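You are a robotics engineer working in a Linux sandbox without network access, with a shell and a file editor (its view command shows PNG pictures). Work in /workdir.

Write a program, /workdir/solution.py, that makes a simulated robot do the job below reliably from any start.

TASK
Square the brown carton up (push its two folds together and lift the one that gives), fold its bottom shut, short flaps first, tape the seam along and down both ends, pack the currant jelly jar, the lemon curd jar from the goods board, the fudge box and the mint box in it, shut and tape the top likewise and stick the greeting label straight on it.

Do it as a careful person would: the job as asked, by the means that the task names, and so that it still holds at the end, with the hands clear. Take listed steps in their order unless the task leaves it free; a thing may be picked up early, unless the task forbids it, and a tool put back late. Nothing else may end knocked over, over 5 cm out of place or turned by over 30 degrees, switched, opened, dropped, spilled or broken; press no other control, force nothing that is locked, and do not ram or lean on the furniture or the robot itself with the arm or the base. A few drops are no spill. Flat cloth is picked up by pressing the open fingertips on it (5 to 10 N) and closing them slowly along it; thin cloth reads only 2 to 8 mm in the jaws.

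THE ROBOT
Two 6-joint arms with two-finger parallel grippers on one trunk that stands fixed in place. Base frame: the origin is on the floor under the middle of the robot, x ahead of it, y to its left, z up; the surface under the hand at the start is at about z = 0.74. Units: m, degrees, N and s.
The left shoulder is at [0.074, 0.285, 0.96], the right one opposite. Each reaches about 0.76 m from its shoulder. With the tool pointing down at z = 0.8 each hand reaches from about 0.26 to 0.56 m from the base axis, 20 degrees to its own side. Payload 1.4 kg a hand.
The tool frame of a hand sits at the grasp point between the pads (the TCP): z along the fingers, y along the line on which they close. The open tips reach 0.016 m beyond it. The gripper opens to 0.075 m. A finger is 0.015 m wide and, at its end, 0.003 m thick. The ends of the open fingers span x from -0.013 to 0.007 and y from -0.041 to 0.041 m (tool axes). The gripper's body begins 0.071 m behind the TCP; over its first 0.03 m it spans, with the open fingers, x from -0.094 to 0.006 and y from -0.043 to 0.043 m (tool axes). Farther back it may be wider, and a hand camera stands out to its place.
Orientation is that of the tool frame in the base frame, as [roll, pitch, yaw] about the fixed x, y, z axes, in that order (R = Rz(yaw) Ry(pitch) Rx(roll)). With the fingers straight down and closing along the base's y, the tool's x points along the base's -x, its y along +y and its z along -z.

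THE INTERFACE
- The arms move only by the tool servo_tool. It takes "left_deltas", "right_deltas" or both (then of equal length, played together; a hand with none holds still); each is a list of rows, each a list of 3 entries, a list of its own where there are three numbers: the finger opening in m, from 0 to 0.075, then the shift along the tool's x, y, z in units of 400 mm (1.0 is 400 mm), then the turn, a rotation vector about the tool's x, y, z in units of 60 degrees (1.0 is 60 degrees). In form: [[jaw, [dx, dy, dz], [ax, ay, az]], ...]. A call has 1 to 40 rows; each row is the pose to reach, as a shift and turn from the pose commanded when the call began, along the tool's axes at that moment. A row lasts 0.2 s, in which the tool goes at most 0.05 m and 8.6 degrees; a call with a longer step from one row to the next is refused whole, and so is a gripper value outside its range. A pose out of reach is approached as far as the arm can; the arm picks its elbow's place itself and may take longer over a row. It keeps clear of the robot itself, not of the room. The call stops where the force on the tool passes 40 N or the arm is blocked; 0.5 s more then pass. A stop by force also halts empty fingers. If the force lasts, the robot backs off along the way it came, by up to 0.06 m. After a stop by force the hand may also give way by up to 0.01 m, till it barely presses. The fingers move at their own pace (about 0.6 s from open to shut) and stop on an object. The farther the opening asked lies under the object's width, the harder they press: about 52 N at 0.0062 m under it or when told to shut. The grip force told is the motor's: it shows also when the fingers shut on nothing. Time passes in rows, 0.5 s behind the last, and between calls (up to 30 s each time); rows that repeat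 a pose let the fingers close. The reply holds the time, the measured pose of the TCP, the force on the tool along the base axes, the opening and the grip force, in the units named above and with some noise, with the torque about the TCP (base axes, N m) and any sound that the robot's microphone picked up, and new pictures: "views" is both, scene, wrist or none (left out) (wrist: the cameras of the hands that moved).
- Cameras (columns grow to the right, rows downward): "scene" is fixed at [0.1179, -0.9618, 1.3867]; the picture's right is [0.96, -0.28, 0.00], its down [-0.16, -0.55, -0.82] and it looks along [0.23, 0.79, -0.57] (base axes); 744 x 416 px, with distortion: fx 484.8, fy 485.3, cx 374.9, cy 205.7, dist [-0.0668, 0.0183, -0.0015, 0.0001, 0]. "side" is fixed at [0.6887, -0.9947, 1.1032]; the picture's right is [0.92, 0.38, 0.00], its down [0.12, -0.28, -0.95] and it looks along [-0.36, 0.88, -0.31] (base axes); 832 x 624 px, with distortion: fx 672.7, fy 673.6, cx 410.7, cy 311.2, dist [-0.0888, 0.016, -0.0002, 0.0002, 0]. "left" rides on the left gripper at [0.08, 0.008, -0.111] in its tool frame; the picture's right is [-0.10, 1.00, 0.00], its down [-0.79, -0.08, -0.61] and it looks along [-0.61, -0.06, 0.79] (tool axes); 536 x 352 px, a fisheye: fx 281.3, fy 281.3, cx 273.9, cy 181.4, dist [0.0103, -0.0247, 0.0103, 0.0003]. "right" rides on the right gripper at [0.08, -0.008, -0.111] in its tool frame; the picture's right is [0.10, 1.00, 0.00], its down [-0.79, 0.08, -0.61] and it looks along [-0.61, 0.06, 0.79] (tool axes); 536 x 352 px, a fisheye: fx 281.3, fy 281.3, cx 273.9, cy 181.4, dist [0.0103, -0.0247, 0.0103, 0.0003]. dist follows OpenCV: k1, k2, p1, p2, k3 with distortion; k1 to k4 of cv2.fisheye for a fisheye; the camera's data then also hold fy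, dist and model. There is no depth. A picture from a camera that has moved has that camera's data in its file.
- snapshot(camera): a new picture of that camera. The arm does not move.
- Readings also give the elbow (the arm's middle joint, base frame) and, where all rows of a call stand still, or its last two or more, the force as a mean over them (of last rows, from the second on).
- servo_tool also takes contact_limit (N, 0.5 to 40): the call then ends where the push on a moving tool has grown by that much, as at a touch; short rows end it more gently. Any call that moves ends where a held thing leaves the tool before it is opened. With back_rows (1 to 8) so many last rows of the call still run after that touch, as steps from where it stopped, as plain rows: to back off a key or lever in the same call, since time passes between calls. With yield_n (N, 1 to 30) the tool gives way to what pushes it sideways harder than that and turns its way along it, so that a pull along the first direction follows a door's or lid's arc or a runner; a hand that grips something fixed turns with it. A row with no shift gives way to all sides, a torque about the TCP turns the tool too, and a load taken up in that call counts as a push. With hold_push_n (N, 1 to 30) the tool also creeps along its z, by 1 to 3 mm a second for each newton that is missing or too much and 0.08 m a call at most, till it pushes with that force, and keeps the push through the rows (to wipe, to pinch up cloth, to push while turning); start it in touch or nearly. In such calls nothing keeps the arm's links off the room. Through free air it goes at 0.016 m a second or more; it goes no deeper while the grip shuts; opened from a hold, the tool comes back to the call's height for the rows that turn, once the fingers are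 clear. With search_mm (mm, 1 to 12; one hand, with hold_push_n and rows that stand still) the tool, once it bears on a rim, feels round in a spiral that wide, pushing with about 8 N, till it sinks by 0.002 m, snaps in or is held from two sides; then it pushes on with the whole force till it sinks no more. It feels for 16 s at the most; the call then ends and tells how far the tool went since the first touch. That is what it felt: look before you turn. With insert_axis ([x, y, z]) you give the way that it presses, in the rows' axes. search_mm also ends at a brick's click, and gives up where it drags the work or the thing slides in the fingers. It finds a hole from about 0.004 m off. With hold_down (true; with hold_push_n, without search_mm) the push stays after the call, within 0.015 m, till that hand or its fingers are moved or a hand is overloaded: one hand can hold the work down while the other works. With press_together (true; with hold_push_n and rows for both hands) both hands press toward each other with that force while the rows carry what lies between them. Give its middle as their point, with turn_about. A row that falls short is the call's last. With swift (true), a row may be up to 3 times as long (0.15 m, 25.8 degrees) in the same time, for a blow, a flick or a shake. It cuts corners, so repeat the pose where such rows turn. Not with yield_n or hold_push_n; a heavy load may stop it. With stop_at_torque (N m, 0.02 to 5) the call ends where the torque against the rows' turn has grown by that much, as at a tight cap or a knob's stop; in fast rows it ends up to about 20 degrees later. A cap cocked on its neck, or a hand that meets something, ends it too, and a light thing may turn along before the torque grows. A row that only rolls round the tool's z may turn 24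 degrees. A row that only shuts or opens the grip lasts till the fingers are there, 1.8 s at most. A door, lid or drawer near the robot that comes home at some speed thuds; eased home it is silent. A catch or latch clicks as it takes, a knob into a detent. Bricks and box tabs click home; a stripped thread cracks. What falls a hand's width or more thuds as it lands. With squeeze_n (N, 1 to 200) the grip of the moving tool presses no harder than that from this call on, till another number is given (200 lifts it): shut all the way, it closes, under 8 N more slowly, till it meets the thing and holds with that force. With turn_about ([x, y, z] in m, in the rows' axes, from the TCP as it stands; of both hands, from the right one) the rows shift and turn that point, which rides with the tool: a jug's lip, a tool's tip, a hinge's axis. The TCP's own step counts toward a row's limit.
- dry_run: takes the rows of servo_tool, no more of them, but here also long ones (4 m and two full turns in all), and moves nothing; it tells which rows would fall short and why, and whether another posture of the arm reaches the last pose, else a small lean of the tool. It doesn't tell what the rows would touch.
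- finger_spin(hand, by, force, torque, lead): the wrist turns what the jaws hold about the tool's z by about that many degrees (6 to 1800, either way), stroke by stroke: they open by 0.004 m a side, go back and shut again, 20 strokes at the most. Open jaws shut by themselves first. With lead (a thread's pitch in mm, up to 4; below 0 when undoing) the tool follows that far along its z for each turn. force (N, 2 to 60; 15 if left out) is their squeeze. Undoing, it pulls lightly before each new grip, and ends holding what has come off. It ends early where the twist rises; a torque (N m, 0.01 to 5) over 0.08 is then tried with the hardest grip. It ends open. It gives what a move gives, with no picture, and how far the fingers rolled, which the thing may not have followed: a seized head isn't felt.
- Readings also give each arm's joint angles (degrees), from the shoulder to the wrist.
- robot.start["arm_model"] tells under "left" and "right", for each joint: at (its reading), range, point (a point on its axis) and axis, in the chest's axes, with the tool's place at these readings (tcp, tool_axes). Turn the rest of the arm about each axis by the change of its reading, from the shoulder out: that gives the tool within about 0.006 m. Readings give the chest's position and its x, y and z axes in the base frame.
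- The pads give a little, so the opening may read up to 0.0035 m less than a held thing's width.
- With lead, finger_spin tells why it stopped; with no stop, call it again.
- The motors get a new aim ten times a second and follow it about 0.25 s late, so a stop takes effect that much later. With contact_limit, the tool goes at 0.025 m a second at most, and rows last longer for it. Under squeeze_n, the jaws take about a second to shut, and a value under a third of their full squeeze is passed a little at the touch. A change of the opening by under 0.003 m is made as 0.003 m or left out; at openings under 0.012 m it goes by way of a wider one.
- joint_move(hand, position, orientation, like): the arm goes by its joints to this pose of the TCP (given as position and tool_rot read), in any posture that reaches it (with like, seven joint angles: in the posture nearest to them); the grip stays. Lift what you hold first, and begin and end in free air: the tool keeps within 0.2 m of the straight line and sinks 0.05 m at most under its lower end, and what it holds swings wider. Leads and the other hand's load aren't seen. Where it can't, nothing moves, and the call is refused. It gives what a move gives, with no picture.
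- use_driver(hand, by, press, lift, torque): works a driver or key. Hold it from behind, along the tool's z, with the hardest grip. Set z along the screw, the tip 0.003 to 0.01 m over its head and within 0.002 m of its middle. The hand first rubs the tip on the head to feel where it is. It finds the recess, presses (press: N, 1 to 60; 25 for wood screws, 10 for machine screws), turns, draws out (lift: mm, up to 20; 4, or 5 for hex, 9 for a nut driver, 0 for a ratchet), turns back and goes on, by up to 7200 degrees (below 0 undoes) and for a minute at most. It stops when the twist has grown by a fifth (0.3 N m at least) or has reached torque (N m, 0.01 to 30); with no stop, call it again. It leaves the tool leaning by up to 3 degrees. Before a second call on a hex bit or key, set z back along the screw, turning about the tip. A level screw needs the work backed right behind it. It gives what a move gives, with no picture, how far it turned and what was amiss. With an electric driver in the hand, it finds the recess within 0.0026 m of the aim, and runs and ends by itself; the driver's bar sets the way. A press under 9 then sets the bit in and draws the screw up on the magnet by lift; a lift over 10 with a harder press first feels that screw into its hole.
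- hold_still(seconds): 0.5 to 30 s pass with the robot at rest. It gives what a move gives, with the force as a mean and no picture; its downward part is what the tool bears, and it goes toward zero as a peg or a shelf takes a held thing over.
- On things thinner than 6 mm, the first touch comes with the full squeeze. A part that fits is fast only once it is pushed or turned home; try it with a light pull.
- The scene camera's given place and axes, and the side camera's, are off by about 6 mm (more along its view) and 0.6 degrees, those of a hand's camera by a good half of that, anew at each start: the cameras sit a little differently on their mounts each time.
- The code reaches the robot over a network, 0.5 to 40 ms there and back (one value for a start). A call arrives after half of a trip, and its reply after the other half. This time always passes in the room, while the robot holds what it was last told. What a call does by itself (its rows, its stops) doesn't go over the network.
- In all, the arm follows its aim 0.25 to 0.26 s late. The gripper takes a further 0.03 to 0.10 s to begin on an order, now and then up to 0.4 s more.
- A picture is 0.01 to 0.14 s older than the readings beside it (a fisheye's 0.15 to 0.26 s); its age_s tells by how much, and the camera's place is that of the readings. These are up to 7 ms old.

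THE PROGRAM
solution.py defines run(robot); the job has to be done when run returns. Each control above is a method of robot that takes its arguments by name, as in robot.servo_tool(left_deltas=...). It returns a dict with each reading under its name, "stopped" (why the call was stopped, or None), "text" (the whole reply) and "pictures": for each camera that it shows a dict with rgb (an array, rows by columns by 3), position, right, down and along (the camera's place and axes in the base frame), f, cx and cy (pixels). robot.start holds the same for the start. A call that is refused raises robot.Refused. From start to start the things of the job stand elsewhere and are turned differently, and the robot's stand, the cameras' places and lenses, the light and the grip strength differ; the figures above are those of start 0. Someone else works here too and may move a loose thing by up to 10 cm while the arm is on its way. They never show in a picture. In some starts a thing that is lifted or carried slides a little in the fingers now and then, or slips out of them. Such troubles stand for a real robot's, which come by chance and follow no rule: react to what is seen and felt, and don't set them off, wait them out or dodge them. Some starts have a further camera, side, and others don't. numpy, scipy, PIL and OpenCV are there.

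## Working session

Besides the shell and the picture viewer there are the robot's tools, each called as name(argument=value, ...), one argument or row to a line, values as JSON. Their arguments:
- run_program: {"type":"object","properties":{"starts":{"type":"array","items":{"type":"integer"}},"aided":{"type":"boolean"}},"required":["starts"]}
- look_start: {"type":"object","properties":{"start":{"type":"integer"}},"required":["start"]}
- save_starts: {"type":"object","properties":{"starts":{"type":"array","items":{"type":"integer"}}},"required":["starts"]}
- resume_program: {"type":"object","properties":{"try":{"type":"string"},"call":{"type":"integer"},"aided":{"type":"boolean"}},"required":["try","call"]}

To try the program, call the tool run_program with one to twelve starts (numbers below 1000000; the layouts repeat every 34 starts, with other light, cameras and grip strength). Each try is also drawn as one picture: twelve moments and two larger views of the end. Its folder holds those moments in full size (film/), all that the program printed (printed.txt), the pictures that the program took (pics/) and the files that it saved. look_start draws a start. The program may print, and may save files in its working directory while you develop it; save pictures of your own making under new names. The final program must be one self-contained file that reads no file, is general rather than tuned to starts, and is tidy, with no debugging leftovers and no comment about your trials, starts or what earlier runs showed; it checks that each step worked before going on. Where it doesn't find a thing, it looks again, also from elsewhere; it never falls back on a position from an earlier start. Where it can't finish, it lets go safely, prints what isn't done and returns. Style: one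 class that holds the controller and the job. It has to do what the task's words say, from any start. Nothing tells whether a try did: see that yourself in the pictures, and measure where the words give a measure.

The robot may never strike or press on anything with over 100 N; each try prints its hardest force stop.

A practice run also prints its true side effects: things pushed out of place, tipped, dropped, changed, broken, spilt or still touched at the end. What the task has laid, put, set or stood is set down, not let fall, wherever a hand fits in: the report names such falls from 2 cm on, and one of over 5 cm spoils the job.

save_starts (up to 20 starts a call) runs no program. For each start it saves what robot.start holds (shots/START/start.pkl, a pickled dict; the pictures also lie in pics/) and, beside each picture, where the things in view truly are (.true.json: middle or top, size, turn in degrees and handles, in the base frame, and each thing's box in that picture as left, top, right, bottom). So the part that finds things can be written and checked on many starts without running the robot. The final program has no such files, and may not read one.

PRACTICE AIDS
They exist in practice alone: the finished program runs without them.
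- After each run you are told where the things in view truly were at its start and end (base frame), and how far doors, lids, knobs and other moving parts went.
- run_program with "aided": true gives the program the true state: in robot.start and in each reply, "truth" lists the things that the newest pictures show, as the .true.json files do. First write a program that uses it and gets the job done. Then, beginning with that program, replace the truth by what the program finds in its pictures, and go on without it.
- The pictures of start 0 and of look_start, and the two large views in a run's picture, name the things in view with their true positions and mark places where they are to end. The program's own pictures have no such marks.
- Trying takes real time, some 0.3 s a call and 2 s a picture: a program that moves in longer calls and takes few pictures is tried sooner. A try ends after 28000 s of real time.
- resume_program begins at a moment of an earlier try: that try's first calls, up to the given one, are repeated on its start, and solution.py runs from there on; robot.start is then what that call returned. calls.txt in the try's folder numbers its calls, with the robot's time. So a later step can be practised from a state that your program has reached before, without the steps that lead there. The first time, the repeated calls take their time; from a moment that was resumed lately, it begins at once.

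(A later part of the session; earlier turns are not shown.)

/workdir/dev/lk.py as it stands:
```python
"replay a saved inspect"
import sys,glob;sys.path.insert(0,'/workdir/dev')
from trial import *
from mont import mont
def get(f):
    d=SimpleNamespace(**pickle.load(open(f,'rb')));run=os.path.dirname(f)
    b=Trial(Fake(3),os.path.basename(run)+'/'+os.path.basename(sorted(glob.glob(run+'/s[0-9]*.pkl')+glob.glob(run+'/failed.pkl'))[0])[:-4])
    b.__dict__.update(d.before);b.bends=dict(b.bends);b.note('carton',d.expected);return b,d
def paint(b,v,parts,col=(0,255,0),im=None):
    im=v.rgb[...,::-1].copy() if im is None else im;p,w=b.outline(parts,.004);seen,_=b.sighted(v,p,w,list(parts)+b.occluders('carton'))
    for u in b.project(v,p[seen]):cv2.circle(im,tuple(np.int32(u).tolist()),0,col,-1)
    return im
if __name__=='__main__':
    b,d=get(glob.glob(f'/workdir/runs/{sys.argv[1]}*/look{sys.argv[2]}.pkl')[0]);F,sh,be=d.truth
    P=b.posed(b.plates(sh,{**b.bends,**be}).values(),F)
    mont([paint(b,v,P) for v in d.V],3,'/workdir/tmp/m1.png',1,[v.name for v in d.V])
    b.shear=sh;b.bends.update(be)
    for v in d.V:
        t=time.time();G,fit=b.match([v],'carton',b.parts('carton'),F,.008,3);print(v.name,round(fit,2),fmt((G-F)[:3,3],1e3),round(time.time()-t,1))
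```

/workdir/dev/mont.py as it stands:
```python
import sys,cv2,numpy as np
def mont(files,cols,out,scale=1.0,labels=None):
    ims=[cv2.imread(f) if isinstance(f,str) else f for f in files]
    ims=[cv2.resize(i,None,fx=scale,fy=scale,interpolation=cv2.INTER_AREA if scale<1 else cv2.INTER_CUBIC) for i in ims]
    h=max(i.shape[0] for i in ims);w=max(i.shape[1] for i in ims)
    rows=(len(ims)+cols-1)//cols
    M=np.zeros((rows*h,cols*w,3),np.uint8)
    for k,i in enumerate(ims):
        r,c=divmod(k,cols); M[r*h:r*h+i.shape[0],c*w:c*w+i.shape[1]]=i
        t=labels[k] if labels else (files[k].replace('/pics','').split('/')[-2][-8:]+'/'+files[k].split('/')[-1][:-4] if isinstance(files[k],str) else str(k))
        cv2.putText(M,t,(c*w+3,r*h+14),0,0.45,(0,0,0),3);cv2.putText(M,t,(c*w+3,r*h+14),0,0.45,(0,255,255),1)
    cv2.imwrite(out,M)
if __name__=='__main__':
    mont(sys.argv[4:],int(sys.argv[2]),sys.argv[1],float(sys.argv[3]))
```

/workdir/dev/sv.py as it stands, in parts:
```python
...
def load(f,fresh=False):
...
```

```bash
cd /workdir; cat src/82_*.py src/80_*.py; ls runs/098_start93 runs/098_start93/pics | tail -22; tail -45 runs/098_start93/calls.txt
```

```text
    # ------------------------------------------------------------------ the label

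    def label_arc(self, angles):
        """Frames of the label, level and along the seam, as the pinched end comes down about the end that is stuck."""
        angles = np.radians(angles)
        shift = np.c_[0.096 - 0.095 * np.cos(angles), 0 * angles - 0.033, 0.095 * np.sin(angles) - 0.0745]
        return self.seam("top") @ pose(matrix=spin(2, 180)) @ pose(shift)

    def plan_label(self):
        """The left hand pinches the end that overhangs the feeder, tilting the sheet about its short axis only."""
        tilt, turn, roll = options([22, 28, 34], np.arange(-50, 51, 10), [1, -1])
        grips = tip_at([-0.039, 0, 0.0745], spin(1, tilt) @ spin(2, turn) @ aim(EX, np.outer(roll, EY)))
        taken = self.at["label"] @ grips
        tools = np.stack([backed(taken, 0.05), taken] + [frame @ grips for frame in self.label_arc([50, 6])], 1)
        best, worth = self.choose("left", tools, 0.00005 * np.abs(turn) + 0.0002 * np.abs(tilt - 28), 0.006, jaw=0.014,
                                  skip=FINGERTIPS, ignore=["label"], other=False)
        return SimpleNamespace(hand="left", grip=grips[best], worth=worth)

    def peel_label(self):
        """Pinch the label's free end and draw it off its feeder."""
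        grip = self.reach_for("label", self.plan_label, 0.03, 0.05).grip
        frame = self.at["label"]
        self.line(left=frame @ grip, speed=0.03)
        self.settle("left")
        self.grip("left", 0, squeeze_n=200)
        self.line(left=frame @ shifted(grip, [-0.03, 0, 0.01]), speed=0.03)
        self.line(left=frame @ shifted(grip, [-0.1, 0, 0.06]), speed=0.05)
        self.take("label", "left", inverse(grip), 0, np.array([(0, 0, 0.05, 0.035), (0.03, 0, 0.02, 0.035)]))

    def dab(self, spot, axes):
        """Press the right fingertips on a spot."""
        self.line(right=[shifted(self.aimed("right"), 0.012 * UP), tip_at(spot + 0.012 * UP, axes)], speed=0.05,
                  push={"right": [0 * UP] * 4})
        self.line(right=tip_at(spot, axes), speed=0.02)
        self.lean(right=-6 * UP)

    def lay_label(self):
        """Lay the label on the top from its hanging end, pin that down, let go and press the rest on."""
        arc = self.label_arc([52, 45, 35, 25, 15, 6]) @ inverse(self.load["left"].frame)
        self.go("left", shifted(arc[0], 0.015 * UP), speed=0.15)
        self.settle("left")
        self.line(left=arc[1:], speed=0.03)
        self.load["left"] = None
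        spots = place(self.label_arc([0])[0], lattice([0.035, *np.linspace(0.049, -0.049, 7)], [0], [0.0745]))
        axes, _ = self.stance("right", spots[:1], cost=0.01 * STANCES[:, 2, 2], enough=0.02, ignore=["carton"],
                              extra=[block(self.at["carton"], [0.217, 0.157, 0.085])])
        self.go("right", tip_at(spots[0] + 0.02 * UP, axes), 0)
        self.settle("right", within=0.004, tries=1)
        self.dab(spots[0], axes)
        self.jaw["left"] = 0.014
        self.line(left=shifted(arc[-1], 0.007 * UP), hold=3)
        self.line(left=shifted(backed(arc[-1], 0.03), 0.012 * UP), speed=0.03)
        self.line(left=shifted(backed(arc[-1], 0.07), 0.03 * UP), speed=0.05)
        self.rest("left")
        for spot in spots[1:]:
            self.dab(spot, axes)
        self.line(right=shifted(self.aimed("right"), 0.04 * UP), speed=0.05, push={"right": [0 * UP] * 4})

    def stick_label(self):
        """Move the label from its feeder to the carton's top and see that it lies there."""
        self.bring("top", 0.05, 14, True)
        self.rest("right")
        self.peel_label()
        self.lay_label()
        lying, views = self.label_arc([0])[0], []
        for hand in HANDS[::-1] * 2:
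            views.append(self.lookout(hand, place(lying, 0.0745 * UP), 0.28, 70, views))
            if self.confirm(views, "label", lying, 0.02) is not None:
                return
        raise RuntimeError("the label is not seen on the carton")

    # ------------------------------------------------------------------ packing

    def size(self, name):
        """Width, length and height of one of the goods as it is to stand in the carton."""
        return 2 * (JAR if name.endswith("jar") else self.parts(name))[0].half

    def lies(self, name):
        return self.parts(name) is LYING_JAR

    def plan_taking(self, name, hand, frames, pitch=0, costs=0.0):
        """A hand's best grip from above on one of the goods, at the best of some frames."""
        jar, (_, length, height) = name.endswith("jar"), self.size(name)
        along = SLOTS[name][-1] * (hand == "right" and length > 0.06)
        level = 0.045 if self.lies(name) else 0.059 if jar else height + 0.002
        grips = (pose(matrix=spin(2, np.arange(0, 360, 15 if jar else 180)))
                 @ pose([0, -along, level], spin(2, 90) @ attitude(0, pitch)))
        tools = (np.array(frames)[:, None] @ grips).reshape(-1, 4, 4)
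        best, worth = self.choose(hand, np.stack([backed(tools, 0.06), tools, shifted(tools, 0.03 * UP)], 1),
                                  np.repeat(costs + np.zeros(len(frames)), len(grips)), 0.008, jaw=OPEN,
                                  ignore=[name, "goods board"], other=False)
        return SimpleNamespace(hand=hand, frame=frames[best // len(grips)], grip=grips[best % len(grips)], worth=worth)

    def plan_packing(self, name):
        """The right hand takes the thing upright if it can; else it is first moved, or stood up, to where it can."""
        own = LYING if self.lies(name) else np.eye(4)
        plan = self.plan_taking(name, "right", [self.at[name]])
        if plan.worth > -0.002 and not self.lies(name):
            return SimpleNamespace(hand="right", grip=plan.grip, held=plan.grip, relay=None, worth=plan.worth)
        x, y, yaw = options(np.arange(max(self.edge + 0.045, 0.26), 0.53, 0.015), np.arange(-0.26, 0.13, 0.015),
                            [0] if name.endswith("jar") else [70, 95, 120])
        spots = np.c_[x, y, 0 * x + TABLE]
        board = self.distance(spots + 0.004 * UP, block(self.at["goods board"], [0.18, 0.18, 1]))
        spots[:, 2] += BOARD * (board < 0)
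        room = np.minimum(self.room((spots + 0.03 * UP)[:, None], (name, "goods board")) - 0.035,
                          np.abs(board) + 0.012 * (board < 0))
        costs = 0.3 * np.maximum(np.hypot(x - 0.06, y + 0.3) - 0.43, 0) + np.maximum(0.045 - room, 0) - 0.01 * y
        order = np.argsort(costs)[:80]
        spots = pose(spots[order], spin(2, yaw[order]))
        costs = costs[order] - [max(self.plan_taking(name, "right", [spot]).worth, -0.05) for spot in spots]
        plans = []
        ways = (HANDS, (45, -45, 57, -57)) if self.lies(name) else (["left"], (10, 0, 20, 30, 40))
        for hand, pitch in itertools.product(*ways):
            take = self.plan_taking(name, hand, [self.at[name] @ own], pitch)
            put = self.plan_taking(name, hand, spots, pitch, costs)
            worth = min(take.worth, put.worth, self.plan_taking(name, "right", [put.frame]).worth)
            plans.append(SimpleNamespace(hand=hand, grip=own @ take.grip, held=take.grip,
                                         relay=put.frame @ put.grip @ inverse(take.grip), worth=worth))
        return max(plans, key=lambda plan: plan.worth)

    def plan_slot(self, name):
        """The right hand's poses over the carton and down in it; the wrist turns only as far as its joints need."""
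        x, y, yaw, lean, _ = SLOTS[name]
        carton, turns = self.at["carton"], np.arange(-24, 25, 3)
        width, _, height = self.size(name)
        tool = backed(carton @ pose([x, y, 0], spin(2, yaw + 180) @ spin(0, -lean) @ DOWN), height - 0.042)
        foot = place(tool @ self.load["right"].frame, lattice([-width / 2, width / 2], [0], [0]))
        tool = shifted(tool, (TABLE + 2 * CARD - foot[:, 2].min()) * UP)
        low = tool @ pose(-WRIST_TO_TCP) @ pose(matrix=spin(2, turns)) @ pose(WRIST_TO_TCP)
        tilt = rotation(-0.22 * unit(np.cross(UP, carton[:3, 3] - self.base["right"])))
        inward = 0.4 * (carton - low)[:, :3, 3] * [1, 1, 0]
        high = pose(low[:, :3, 3] + inward + 0.192 * UP, tilt @ aim(-UP, low[:, :3, 0]))
        best, worth = self.choose("right", np.stack([high, shifted(low, 0.09 * UP), low], 1), 0.0004 * np.abs(turns),
                                  0.01, jaw=0.06, ignore=("carton",) + self.packed, other=False)
        return SimpleNamespace(high=high[best], low=low[best], worth=worth)

    def lower_in(self, name):
        """Set what the right hand bears down in its slot, once the carton is seen to be still in place."""
        slot, carton, width = self.plan_slot(name), self.at["carton"], self.width("right")
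        over = shifted(slot.low, 0.09 * UP)
        self.make_way("right", slot.high)
        self.go("right", slot.high, speed=0.18)
        self.inspect(carton)
        if np.abs(self.at["carton"] - carton)[:2, 3].max() > 0.015:
            raise RuntimeError("the carton has been moved")
        self.note("carton", carton)
        self.make_way("right", np.array([over, slot.low]))
        self.line(right=over, speed=0.08)
        self.settle("right")
        self.line(right=shifted(slot.low, 0.012 * UP), speed=0.05)
        self.line(right=shifted(slot.low, -0.003 * UP), speed=0.02, hold=1)
        if self.miss("right")[2] > 0.017:
            self.line(right=[over, slot.high], speed=0.06)
            raise RuntimeError(f"the {name} does not go down into the carton")
        frame = slot.low @ self.load["right"].frame
        self.load["right"] = None
        self.grip("right", 0, 2)
        self.grip("right", width + 0.008)
        self.packed += (name,)
        self.line(right=[over, shifted(slot.high, -0.02 * UP)], speed=0.08)
        self.note(name, pose(np.r_[frame[:2, 3], TABLE + 2 * CARD], spin(2, heading(frame[:3, 0]))))

    def pack(self, name):
        """Put one of the goods into the carton and see that it stands there."""
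        for attempt in range(5):
            if name in self.packed:
                return
            self.bring("top", 0.03, 7)
            plan = self.reach_for(name, lambda: self.feasible(self.plan_packing(name), f"reach the {name}"), OPEN, 0.06)
            hand, tool, (width, length, height) = plan.hand, self.at[name] @ plan.grip, self.size(name)
            if not self.grasp(hand, tool, width + 0.001, 50 if self.lies(name) else 25, 0.06):
                continue
            if self.lies(name):
                self.shapes[name] = SHAPES[name]
            balls = lattice([0], np.array([-1, 1]) * max(length / 2 - 0.025, 0), [0.025, height - 0.022], [0.028])
            self.take(name, hand, inverse(plan.held), 0.22 if name.endswith("jar") else 0.07, balls, (0, 0, height / 2))
            self.lift(hand, tool, 0.15 if plan.relay is None else 0.04)
            if plan.relay is not None:
                self.put_down(hand, plan.relay, OPEN)
                continue
            self.lower_in(name)
            self.locate(name, "right", 80)
            return self.inspect(self.at["carton"])
        raise RuntimeError(f"the {name} cannot be packed")
562_right.json
562_right.png
581_right.json
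581_right.png
594_right.json
594_right.png
610_right.json
610_right.png
619_right.json
619_right.png
622_left.json
622_left.png
625_left.json
625_left.png
667_right.json
667_right.png
671_right.json
671_right.png
684_right.json
684_right.png
686_right.json
686_right.png
590 1372.5 s servo_tool
591 1373.6 s servo_tool
592 1375.0 s servo_tool
593 1376.3 s servo_tool
594 1377.5 s servo_tool
595 1378.8 s servo_tool
596 1380.2 s servo_tool
597 1381.3 s servo_tool
598 1382.7 s servo_tool
599 1384.0 s servo_tool
600 1385.2 s servo_tool
601 1386.5 s servo_tool
602 1387.9 s servo_tool
603 1389.0 s servo_tool
604 1390.4 s servo_tool
605 1391.7 s servo_tool
606 1392.9 s servo_tool
607 1394.2 s servo_tool
608 1395.6 s servo_tool
609 1396.7 s servo_tool
610 1398.1 s servo_tool
611 1399.4 s servo_tool
612 1401.3 s servo_tool
613 1401.3 s snapshot
614 1405.0 s servo_tool
615 1407.0 s servo_tool
616 1408.9 s servo_tool
617 1409.0 s snapshot
618 1410.7 s servo_tool
619 1412.2 s servo_tool
620 1413.6 s servo_tool
621 1415.9 s servo_tool
622 1416.6 s servo_tool
623 1418.6 s servo_tool
624 1420.3 s servo_tool
625 1421.5 s servo_tool
626 1422.9 s servo_tool
627 1424.2 s servo_tool
628 1425.0 s servo_tool
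629 1427.3 s servo_tool
630 1427.3 s snapshot
631 1432.1 s servo_tool
632 1432.1 s snapshot
633 1445.2 s servo_tool
634 1448.1 s servo_tool
```

View /workdir/runs/098_start93/film.png

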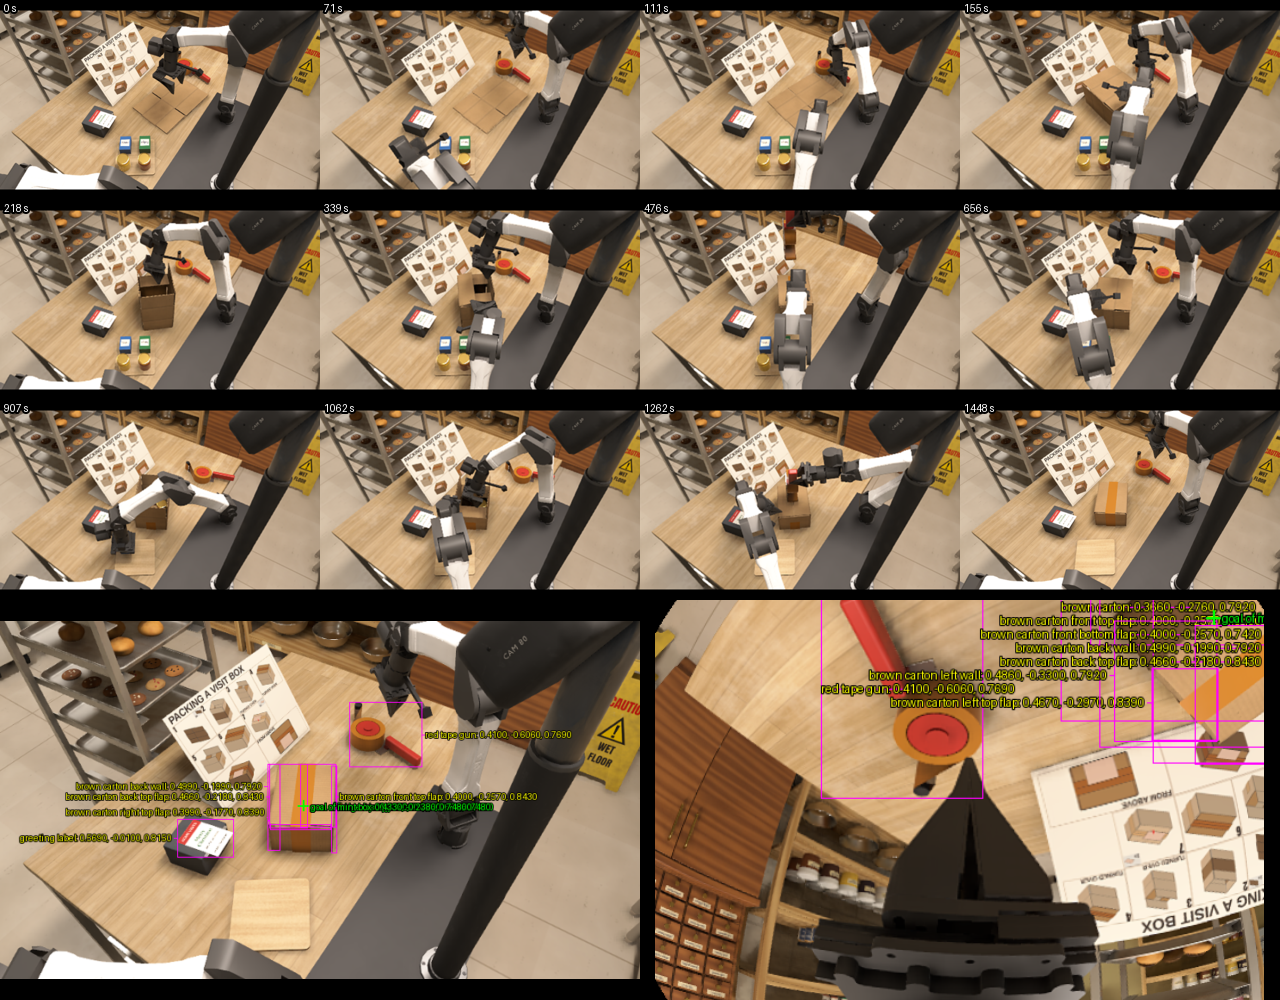

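```bash
cd /workdir; ls runs/098_start93/film; sed -n 560,592p runs/098_start93/calls.txt | tr '\n' ';'; cat runs/098_start93/pics/625_left.json; python3 dev/mont.py tmp/o.png 2 1.5 runs/098_start93/pics/{619_right,622_left,625_left,667_right}.png; cat dev/pv.py; grep -n "def grasp" -A22 src/*.py; grep -n "def take(" -A14 src/*.py; grep -n "def leave" -A14 src/*.py
```

```text
00_0s.png
01_71s.png
02_111s.png
03_155s.png
04_218s.png
05_339s.png
06_476s.png
07_656s.png
08_907s.png
09_1062s.png
10_1262s.png
11_1448s.png
560 1311.6 s servo_tool;561 1313.6 s servo_tool;562 1315.3 s servo_tool;563 1316.5 s servo_tool;564 1317.8 s servo_tool;565 1319.2 s servo_tool;566 1323.1 s servo_tool;567 1323.1 s snapshot;568 1328.3 s servo_tool;569 1328.3 s snapshot;570 1331.1 s servo_tool;571 1333.8 s servo_tool;572 1333.8 s snapshot;573 1336.4 s servo_tool;574 1338.3 s servo_tool;575 1340.2 s servo_tool;576 1341.8 s servo_tool;577 1343.6 s servo_tool;578 1345.9 s servo_tool;579 1349.0 s servo_tool;580 1351.0 s servo_tool;581 1355.0 s servo_tool;582 1356.9 s servo_tool;583 1358.3 s servo_tool;584 1359.4 s servo_tool;585 1360.8 s servo_tool;586 1362.1 s servo_tool;587 1363.9 s servo_tool;588 1365.6 s servo_tool;589 1371.1 s servo_tool;590 1372.5 s servo_tool;591 1373.6 s servo_tool;592 1375.0 s servo_tool;{"position": [0.3978, 0.0907, 0.8917], "right": [0.4579, -0.063, 0.8867], "down": [-0.6709, -0.6789, 0.2982], "along": [0.5832, -0.7316, -0.3533], "f": 281.3, "cx": 273.9, "cy": 181.4, "fy": 281.3, "dist": [0.0103, -0.0247, 0.0103, 0.0003], "model": "fisheye", "age_s": 0.222}"calibrated views from a run's saved pictures"
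import sys,glob,json;sys.path.insert(0,'/workdir/dev')
from lk import *
def bot(run,ck):
    return Trial(Fake(3),os.path.basename(glob.glob(f'/workdir/runs/{run}*')[0])+'/'+ck)
def pview(b,run,n,jaw=.075):
    d=glob.glob(f'/workdir/runs/{run}*')[0];f=glob.glob(f'{d}/pics/{n:03d}_*.png')[0];h=f[:-4].split('_')[-1];j=json.load(open(f[:-3]+'json'))
    st=pickle.load(open(f"/workdir/shots/{d.split('start')[-1]}/start.pkl",'rb'));p0=st['pictures'][h]
    G=lambda p:pose(p['position'],Rotation.from_matrix(np.array([p['right'],p['down'],p['along']]).T).as_matrix())
    m0=inverse(pose(st[h+'_position'],Rotation.from_euler('xyz',st[h+'_tool_rot'],degrees=True).as_matrix()))@G(p0)
    T=G(j)@inverse(m0);b.reply=dict(b.reply);b.reply[h+'_position']=T[:3,3];b.reply[h+'_tool_rot']=Rotation.from_matrix(T[:3,:3]).as_euler('xyz',degrees=True);b.reply[h+'_width']=jaw
    return b.view(h,{**p0,**{k:j[k] for k in('position','right','down','along')},'rgb':cv2.imread(f)[...,::-1].copy()})
src/72_carry.py:83:    def grasp(self, hand, tool, width, squeeze, back):
src/72_carry.py-84-        """Move an open hand on to a pose and shut it; where it does not hold that width, draw back and say False."""
src/72_carry.py-85-        jaw = self.jaw[hand]
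src/72_carry.py-86-        if self.line(**{hand: tool}, speed=0.06):
src/72_carry.py-87-            self.settle(hand, within=0.003, tries=1)
src/72_carry.py-88-            if np.linalg.norm(self.miss(hand)) < 0.009 and abs(self.grip(hand, 0, squeeze_n=squeeze) - width) < 0.005:
src/72_carry.py-89-                return True
src/72_carry.py-90-        self.leave(hand, jaw, backed(tool, back))
src/72_carry.py-91-        return False
src/72_carry.py-92-
src/72_carry.py-93-    def leave(self, hand, jaw, clear):
src/72_carry.py-94-        """Open the fingers and draw them away to a pose."""
src/72_carry.py-95-        self.load[hand], self.bearing[hand] = None, TIP * UP
src/72_carry.py-96-        self.grip(hand, jaw, push={hand: 0 * UP})
src/72_carry.py-97-        self.line(**{hand: clear}, speed=0.08)
src/72_carry.py-98-
src/72_carry.py-99-    def carry(self, targets):
src/72_carry.py-100-        """Take the empty carton by a flap and stand it at one of some frames."""
src/72_carry.py-101-        frame = self.at["carton"]
src/72_carry.py-102-        plan = self.plan_carry(frame, targets)
src/72_carry.py-103-        hand, goal, relaxed = plan.hand, plan.target @ plan.grip, min(self.shear, RELAXED)
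src/72_carry.py-104-        self.rest(MATE[hand])
src/72_carry.py-105-        if not self.take_flap(hand, plan.tool, "bottom", plan.side, 0.06 if plan.swivel else 0.04):
src/72_carry.py:119:    def take(self, name, hand, in_hand, mass, balls, centre=(0, 0, 0)):
src/72_carry.py-120-        """Record that a hand bears a thing: its frame in the tool's, its mass and balls that cover it."""
src/72_carry.py-121-        self.forget(name)
src/72_carry.py-122-        balls = np.c_[place(in_hand, balls[:, :3]), balls[:, 3]]
src/72_carry.py-123-        self.load[hand] = SimpleNamespace(name=name, frame=in_hand, mass=mass, centre=place(in_hand, centre),
src/72_carry.py-124-                                          balls=balls, width=self.width(hand))
src/72_carry.py-125-
src/72_carry.py-126-    def bring(self, end, within=0.02, degrees=3.5, taping=False):
src/72_carry.py-127-        """Stand the carton, that end up, where both arms can work on it, its x axis to the left."""
src/72_carry.py-128-        for attempt in range(6):
src/72_carry.py-129-            targets = self.work_places(end, taping)
src/72_carry.py-130-            frame, best, leeway = self.at["carton"], targets[0][0], 1 + attempt / 4
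src/72_carry.py-131-            if (frame[2, 2] * ENDS[end] > 0.9 and np.linalg.norm(frame[:2, 3] - best[:2, 3]) < within * leeway
src/72_carry.py-132-                    and abs(wrap(heading(frame[:3, 0]) - heading(best[:3, 0]), 180)) < degrees * leeway):
src/72_carry.py-133-                break
src/72_carry.py:93:    def leave(self, hand, jaw, clear):
src/72_carry.py-94-        """Open the fingers and draw them away to a pose."""
src/72_carry.py-95-        self.load[hand], self.bearing[hand] = None, TIP * UP
src/72_carry.py-96-        self.grip(hand, jaw, push={hand: 0 * UP})
src/72_carry.py-97-        self.line(**{hand: clear}, speed=0.08)
src/72_carry.py-98-
src/72_carry.py-99-    def carry(self, targets):
src/72_carry.py-100-        """Take the empty carton by a flap and stand it at one of some frames."""
src/72_carry.py-101-        frame = self.at["carton"]
src/72_carry.py-102-        plan = self.plan_carry(frame, targets)
src/72_carry.py-103-        hand, goal, relaxed = plan.hand, plan.target @ plan.grip, min(self.shear, RELAXED)
src/72_carry.py-104-        self.rest(MATE[hand])
src/72_carry.py-105-        if not self.take_flap(hand, plan.tool, "bottom", plan.side, 0.06 if plan.swivel else 0.04):
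src/72_carry.py-106-            return self.inspect(frame, slack=14)
src/72_carry.py-107-        corners = lattice([-0.095, 0, 0.095], [-0.066, 0, 0.066], [-0.115, -0.04, 0.04, 0.115])
```

View /workdir/tmp/o.png

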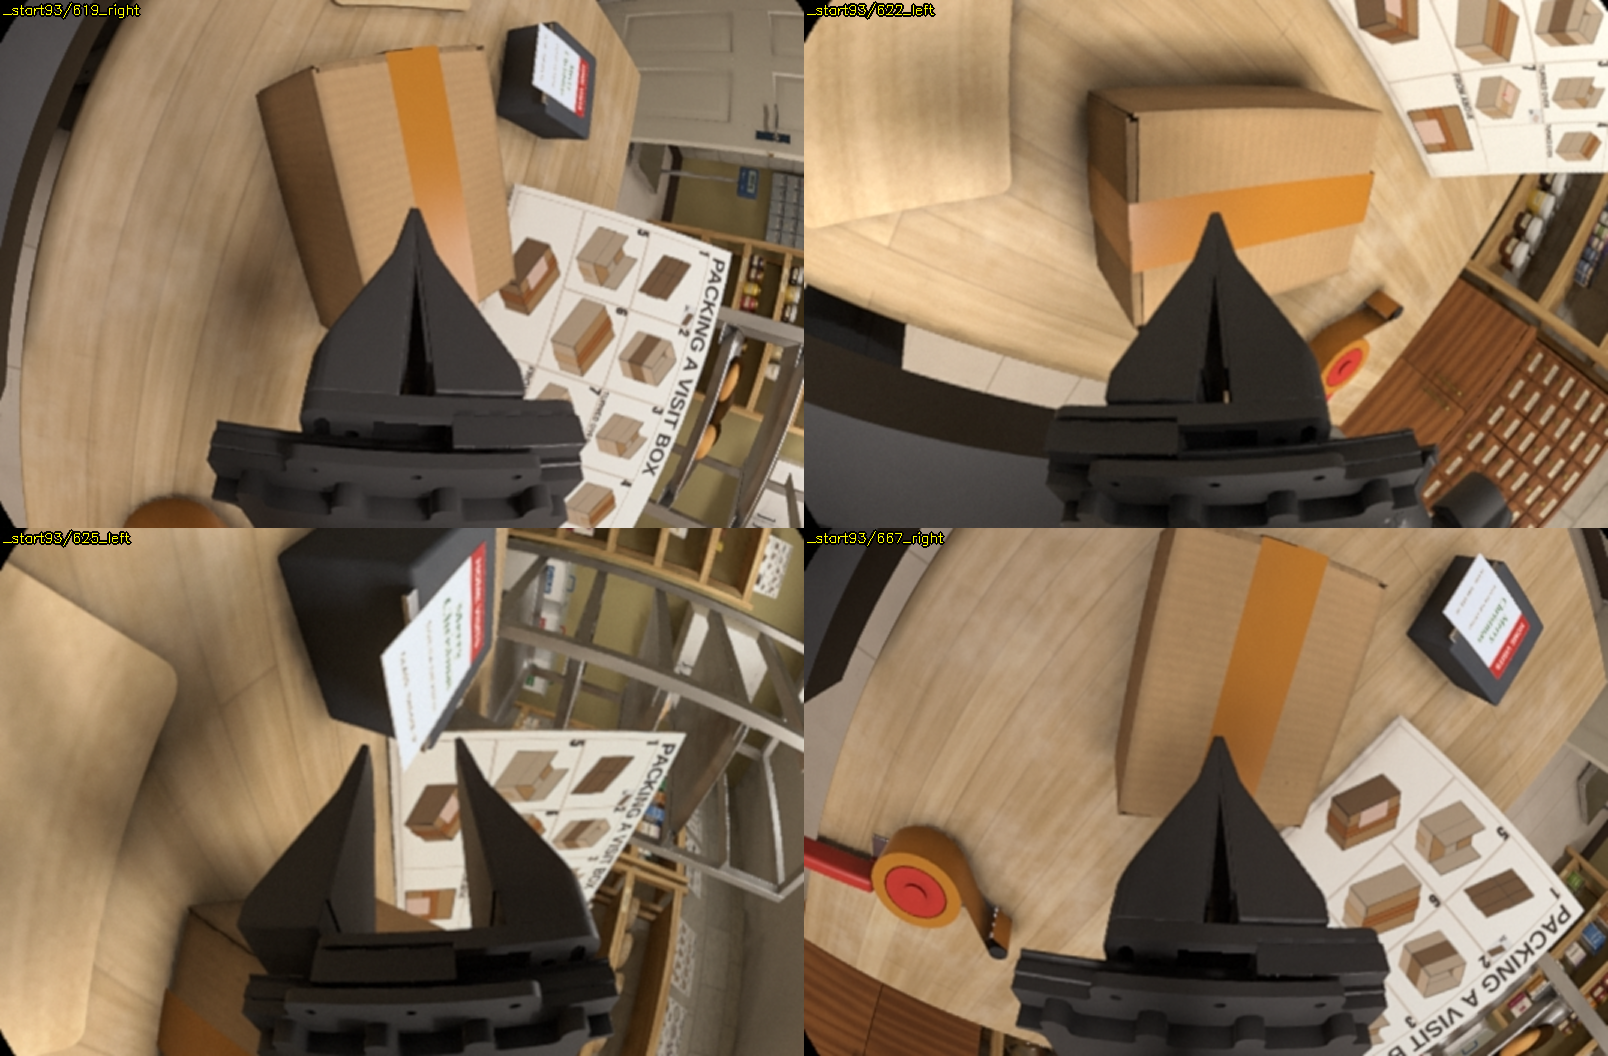

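View /workdir/runs/098_start94/film.png

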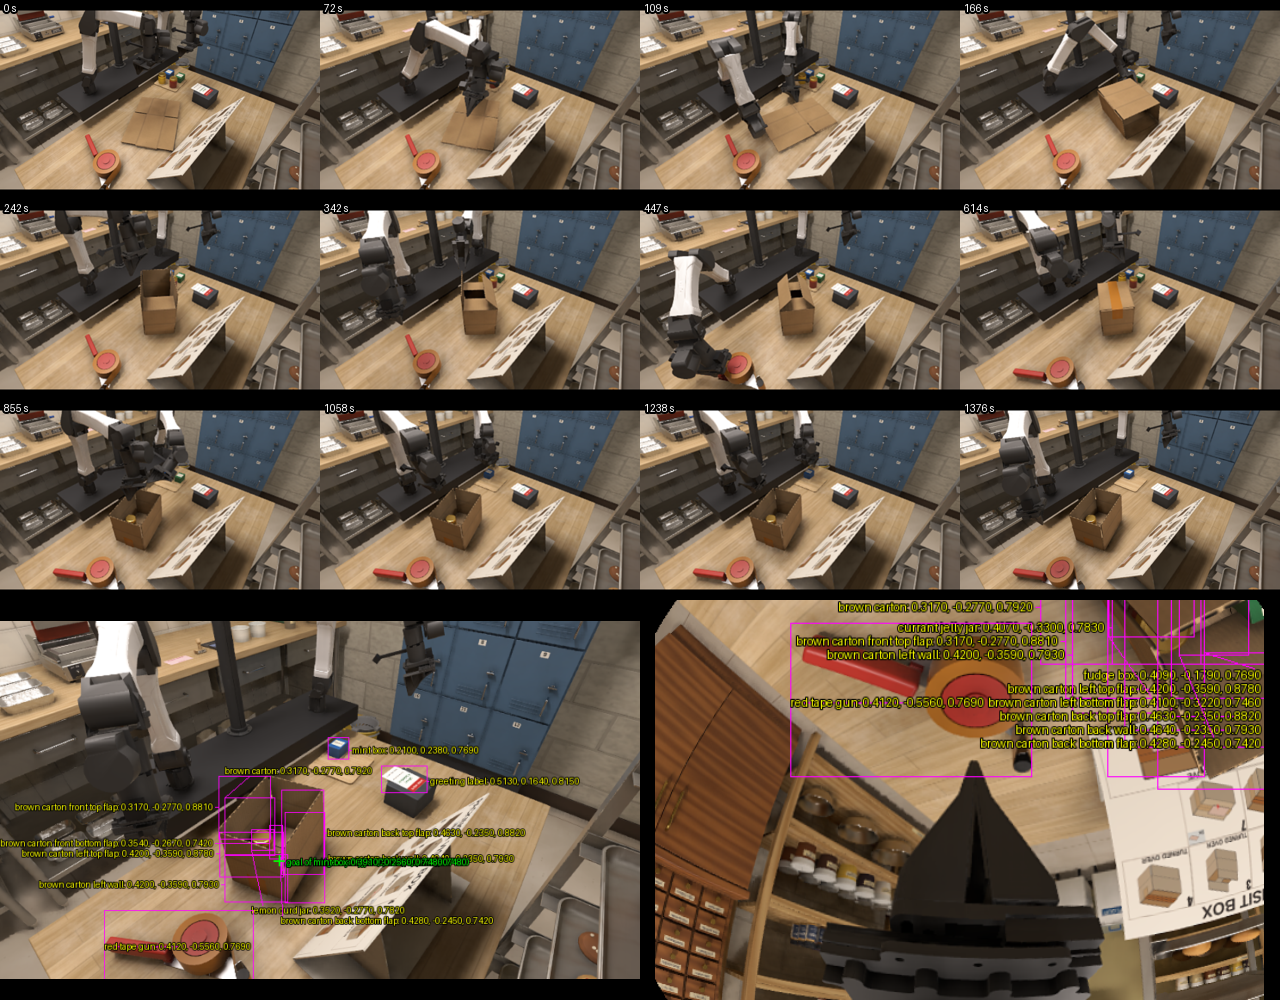

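```bash
cd /workdir; grep -h -A4 "confirm label 1.*err" runs/08[4-9]*/log.txt runs/09*/log.txt | grep "confirm label\|peel" | cut -c1-110 | awk 'NR<=90' | grep -A2 "confirm" | grep -v "^--" | cut -c1-90| head -70; cat > /tmp/l.py <<'EOF'
import pickle,json,glob,os
for n in range(34):
    T={}
    for f in glob.glob(f'/workdir/shots/{n}/pics/*.true.json'):
        d=json.load(open(f));d=d if isinstance(d,list) else d.get('things',d)
        for t in d:T[t['name']]=t
    print(n,*[f"{k[:4]}({T[k]['centre'][0]:.3f},{T[k]['centre'][1]:.2f})" for k in('currant jelly jar','lemon curd jar','fudge box','mint box') if k in T and T[k]['centre'][0]<.29],T.get('mint box',{}).get('yaw'),'label',T.get('greeting label',{}).get('centre'),T.get('greeting label',{}).get('yaw'))
EOF
python3 /tmp/l.py; grep -n "def choose" -A32 src/10_kin.py; tail -150 runs/098_start94/calls.txt | head -60 | tr '\n' ';'
```

```text
[671] 1515s confirm label 1 fit 1.23 moved[-1 0] err[-7 6] 0
[672] 1517s peel_label:2229 l[592 84 820] e[1 -1 6] o6/1 r0 w29.9 
[675] 1523s peel_label:2231 l[592 84 825] e[1 -1 10] o9/2 r2 w0.3 
[699] 1566s confirm label 1 fit 1.35 moved[2 0] err[-5 5] 0
[666] 1471s confirm label 1 fit 1.20 moved[-2 -1] err[-3 0] 0
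[667] 1473s peel_label:2229 l[552 101 816] e[-2 -1 1] o5/0 r0 w30.1 
[670] 1478s peel_label:2231 l[557 100 824] e[3 -1 9] o8/1 r1 w0.3 
[696] 1526s confirm label 1 fit 1.42 moved[1 2] err[-0 3] -0
[683] 1592s confirm label 1 fit 1.13 moved[0 1] err[-5 -1] 1
[684] 1594s peel_label:2229 l[504 51 817] e[1 0 2] o4/1 r0 w29.9 
[686] 1598s peel_label:2231 l[504 48 824] e[2 -2 9] o8/1 r2 w0.3 
[711] 1642s confirm label 1 fit 1.49 moved[-2 0] err[-5 -2] 1
[692] 1600s confirm label 1 fit 1.04 moved[-1 0] err[-4 -0] 0
[693] 1602s peel_label:2279 l[526 215 816] e[1 1 1] o3/0 r0 w30.0 
[695] 1606s peel_label:2281 l[526 214 824] e[1 -0 10] o10/2 r2 w0.4 
[719] 1648s confirm label 1 fit 1.43 moved[1 0] err[-2 1] -0
[616] 1388s confirm label 1 fit 1.46 moved[-1 -1] err[-9 0] 0
[617] 1391s peel_label:2279 l[705 129 820] e[1 -2 6] o8/1 r0 w29.9 
[620] 1396s peel_label:2281 l[704 130 824] e[1 -1 9] o10/1 r1 w0.2 
[645] 1441s confirm label 1 fit 1.36 moved[2 2] err[-6 5] 0
[655] 1542s confirm label 1 fit 0.97 moved[1 -2] err[3 -5] -1
[656] 1545s peel_label:2279 l[513 3 816] e[0 -2 2] o4/0 r0 w30.0 
[658] 1548s peel_label:2281 l[515 3 823] e[2 -1 9] o9/2 r2 w0.2 
[683] 1593s confirm label 1 fit 1.32 moved[-1 4] err[1 -2] -0
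[632] 1469s confirm label 1 fit 1.37 moved[-2 -1] err[-9 2] 1
[633] 1472s peel_label:2279 l[692 54 818] e[1 -1 4] o7/1 r1 w30.0 
[635] 1475s peel_label:2281 l[695 54 833] e[3 -0 19] o19/2 r2 w0.3 
[659] 1517s confirm label 1 fit 1.28 moved[0 -2] err[-6 2] 0
[610] 1352s confirm label 1 fit 1.07 moved[-0 0] err[3 -1] 0
[611] 1354s peel_label:2301 l[551 96 817] e[1 -1 2] o5/1 r1 w30.0 
[613] 1358s peel_label:2303 l[551 96 824] e[1 -1 10] o10/1 r1 w0.3 
[650] 1416s confirm label 1 fit 1.65 moved[2 0] err[4 -1] 0
[647] 1460s confirm label 1 fit 1.40 moved[-1 1] err[-4 -2] 1
[648] 1463s peel_label:2301 l[551 97 816] e[-0 -0 1] o3/0 r0 w29.9 
[649] 1464s peel_label:2303 l[554 96 825] e[2 -1 11] o11/2 r2 w0.4 
[686] 1523s confirm label 1 fit 1.53 moved[1 0] err[-3 -2] 0
[694] 1589s confirm label 1 fit 0.96 moved[0 -2] err[3 -3] -1
[695] 1591s peel_label:2314 l[674 70 818] e[-1 -1 3] o7/1 r0 w30.0 
[697] 1595s peel_label:2316 l[678 69 828] e[3 -2 13] o13/2 r2 w0.3 
[733] 1653s confirm label 1 fit 1.51 moved[-1 1] err[3 0] -0
[622] 1425s confirm label 1 fit 1.19 moved[-1 1] err[-2 3] 0
[623] 1428s peel_label:2314 l[666 124 816] e[0 0 2] o5/1 r0 w30.1 
[624] 1429s peel_label:2316 l[670 124 824] e[3 -0 10] o13/2 r1 w0.3 
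[660] 1486s confirm label 1 fit 1.12 moved[1 1] err[-1 3] -0
[697] 1513s confirm label 1 fit 1.18 moved[-1 -1] err[-6 -6] 0
[698] 1515s peel_label:2314 l[617 4 819] e[-0 -1 4] o6/1 r1 w30.1 
[701] 1520s peel_label:2316 l[620 4 826] e[3 -1 11] o12/1 r1 w0.2 
[737] 1579s confirm label 1 fit 1.47 moved[-1 0] err[-4 -3] 0
[689] 1592s confirm label 1 fit 0.97 moved[0 -1] err[-6 1] 0
[690] 1594s peel_label:2314 l[622 23 818] e[1 0 4] o7/1 r1 w30.0 
[692] 1598s peel_label:2316 l[624 24 824] e[3 1 10] o10/2 r2 w0.4 
[729] 1657s confirm label 1 fit 1.43 moved[1 3] err[-5 1] 0
[666] 1508s confirm label 1 fit 1.09 moved[-2 -1] err[-9 -1] 1
[667] 1511s peel_label:2326 l[507 84 816] e[0 -1 2] o3/1 r0 w30.0 
[669] 1514s peel_label:2328 l[509 83 823] e[3 -2 9] o7/2 r2 w0.2 
[707] 1575s confirm label 1 fit 1.55 moved[4 3] err[-5 1] 0
[691] 1531s confirm label 1 fit 1.10 moved[-0 -0] err[3 -2] 1
[692] 1534s peel_label:2326 l[541 62 817] e[1 -1 2] o3/1 r0 w30.1 
[694] 1538s peel_label:2328 l[543 62 824] e[3 -2 9] o8/1 r2 w0.2 
[732] 1597s confirm label 1 fit 1.43 moved[-1 3] err[3 -1] -0
0 fudg(0.217,0.02) mint(0.257,-0.06) -64.0 label [0.549, 0.003, 0.815] -98.0
1 -179.0 label [0.646, 0.109, 0.815] -83.0
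2 -90.0 label [0.635, 0.065, 0.815] -111.0
3 170.0 label [0.71, 0.081, 0.815] -79.0
4 lemo(0.283,0.11) 136.0 label [0.586, 0.091, 0.815] -100.0
5 115.0 label [0.596, 0.1, 0.815] -92.0
6 15.0 label [0.594, 0.102, 0.815] -87.0
7 100.0 label [0.707, 0.126, 0.815] -83.0
8 7.0 label [0.684, 0.122, 0.815] -78.0
9 curr(0.251,-0.06) lemo(0.256,0.03) 87.0 label [0.541, 0.032, 0.815] -120.0
10 26.0 label [0.74, 0.054, 0.815] -89.0
11 97.0 label [0.66, 0.023, 0.815] -72.0
12 138.0 label [0.666, 0.025, 0.815] -86.0
13 curr(0.284,0.16) fudg(0.258,0.07) -16.0 label [0.552, 0.072, 0.815] -111.0
14 86.0 label [0.576, 0.062, 0.815] -97.0
15 -80.0 label [0.589, -0.018, 0.815] -90.0
16 curr(0.285,0.29) fudg(0.255,0.20) -18.0 label [0.561, 0.192, 0.815] -84.0
17 118.0 label [0.587, 0.047, 0.815] -89.0
18 curr(0.272,0.15) lemo(0.243,0.23) 109.0 label [0.567, 0.206, 0.815] -103.0
19 -76.0 label [0.629, 0.114, 0.815] -91.0
20 lemo(0.261,0.05) mint(0.273,0.15) 173.0 label [0.515, 0.081, 0.815] -65.0
21 fudg(0.285,0.23) mint(0.288,0.14) -88.0 label [0.535, 0.188, 0.815] -100.0
22 162.0 label [0.635, 0.167, 0.815] -111.0
23 105.0 label [0.695, 0.085, 0.815] -79.0
24 129.0 label [0.565, 0.111, 0.815] -76.0
25 curr(0.277,0.05) 35.0 label [0.569, -0.01, 0.815] -78.0
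26 lemo(0.219,0.14) mint(0.210,0.24) -175.0 label [0.513, 0.164, 0.815] -94.0
27 92.0 label [0.61, 0.105, 0.815] -98.0
28 fudg(0.279,0.10) -39.0 label [0.553, 0.078, 0.815] -98.0
29 138.0 label [0.629, 0.045, 0.815] -75.0
30 -112.0 label [0.633, 0.217, 0.815] -93.0
31 101.0 label [0.751, 0.132, 0.815] -87.0
32 3.0 label [0.689, 0.215, 0.815] -82.0
33 136.0 label [0.637, 0.06, 0.815] -89.0
154:    def choose(self, hand, tools, cost=0.0, enough=0.02, **options):
155-        """Index and worth (m of clearance, roughly) of the best of several pose sequences [option, step]."""
156-        q, margin = self.solve(hand, tools)
157-        margin = margin.min(-1)
158-        jump = np.degrees(np.abs(np.diff(q, axis=1)).max((1, 2), initial=0))
159-        ease = np.minimum(margin - 10, 0) * 0.0012 - 0.2 * (margin < 1.5) - (jump > 120)
160-        cost, enough = np.broadcast_to(cost, ease.shape), np.broadcast_to(enough, ease.shape)
161-        hope = ease + enough - cost
162-        order = np.argsort(-hope)
163-        best, worth = order[0], -np.inf
164-        for start in range(0, min(len(order), 1200), 30):
165-            part = order[start:start + 30]
166-            if hope[part[0]] <= worth:
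167-                break
168-            total = ease[part] - cost[part] + np.minimum(self.clearance(hand, q[part], **options).min(-1), enough[part])
169-            if total.max() > worth:
170-                best, worth = part[np.argmax(total)], total.max()
171-        return best, worth + cost[best]
172-
173-    def stance(self, hand, points, axes=STANCES, cost=0.0, enough=0.015, **options):
174-        """Of several attitudes, the one in which the shut fingertips best reach a row of points, and its worth."""
175-        tools = np.stack([tip_at(point, axes) for point in points], 1)
176-        best, worth = self.choose(hand, tools, cost, enough, **{"jaw": 0, "skip": FINGERTIPS, **options})
177-        return axes[best], worth
178-
179-    def route(self, hand, target, **options):
180-        """Joint-space corners of a clear way from the present goal to the target joints."""
181-        ends = np.array([self.goal[hand], target])
182-        gaps, tips = self.clearance(hand, ends, **options), self.forward(hand, ends)[:, :3, 3]
183-        low = np.minimum(WORKING_RANGE[:, 0] + self.offset[hand] + [0.05, 0.05, 0.35, 0.05, 0.05, 0.05], ends.min(0))
184-        high = np.maximum(WORKING_RANGE[:, 1] + self.offset[hand] - 0.05, ends.max(0))
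185-        rng = np.random.default_rng(0)
186-
572 1175.5 s snapshot;573 1176.4 s servo_tool;574 1177.1 s joint_move;575 1178.5 s servo_tool;576 1179.2 s servo_tool;577 1180.4 s servo_tool;578 1180.4 s snapshot;579 1181.3 s servo_tool;580 1182.6 s servo_tool;581 1183.3 s servo_tool;582 1184.6 s servo_tool;583 1184.6 s snapshot;584 1185.4 s servo_tool;585 1186.2 s joint_move;586 1187.5 s servo_tool;587 1188.2 s servo_tool;588 1189.5 s servo_tool;589 1189.5 s snapshot;590 1190.4 s servo_tool;591 1191.7 s servo_tool;592 1192.4 s servo_tool;593 1193.8 s servo_tool;594 1193.8 s snapshot;595 1194.6 s servo_tool;596 1195.3 s joint_move;597 1196.7 s servo_tool;598 1197.4 s servo_tool;599 1198.1 s joint_move;600 1199.4 s servo_tool;601 1200.2 s servo_tool;602 1201.5 s servo_tool;603 1203.2 s servo_tool;604 1207.0 s servo_tool;605 1209.2 s servo_tool;606 1211.9 s servo_tool;607 1211.9 s snapshot;608 1218.3 s servo_tool;609 1218.3 s snapshot;610 1225.2 s servo_tool;611 1226.2 s servo_tool;612 1226.9 s joint_move;613 1227.6 s joint_move;614 1227.6 s snapshot;615 1228.5 s servo_tool;616 1229.2 s joint_move;617 1230.5 s servo_tool;618 1231.2 s servo_tool;619 1232.6 s servo_tool;620 1232.6 s snapshot;621 1233.4 s servo_tool;622 1234.1 s joint_move;623 1235.4 s servo_tool;624 1236.1 s servo_tool;625 1236.8 s joint_move;626 1238.2 s servo_tool;627 1238.9 s joint_move;628 1240.3 s servo_tool;629 1241.0 s servo_tool;630 1242.3 s servo_tool;631 1244.0 s servo_tool;
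```

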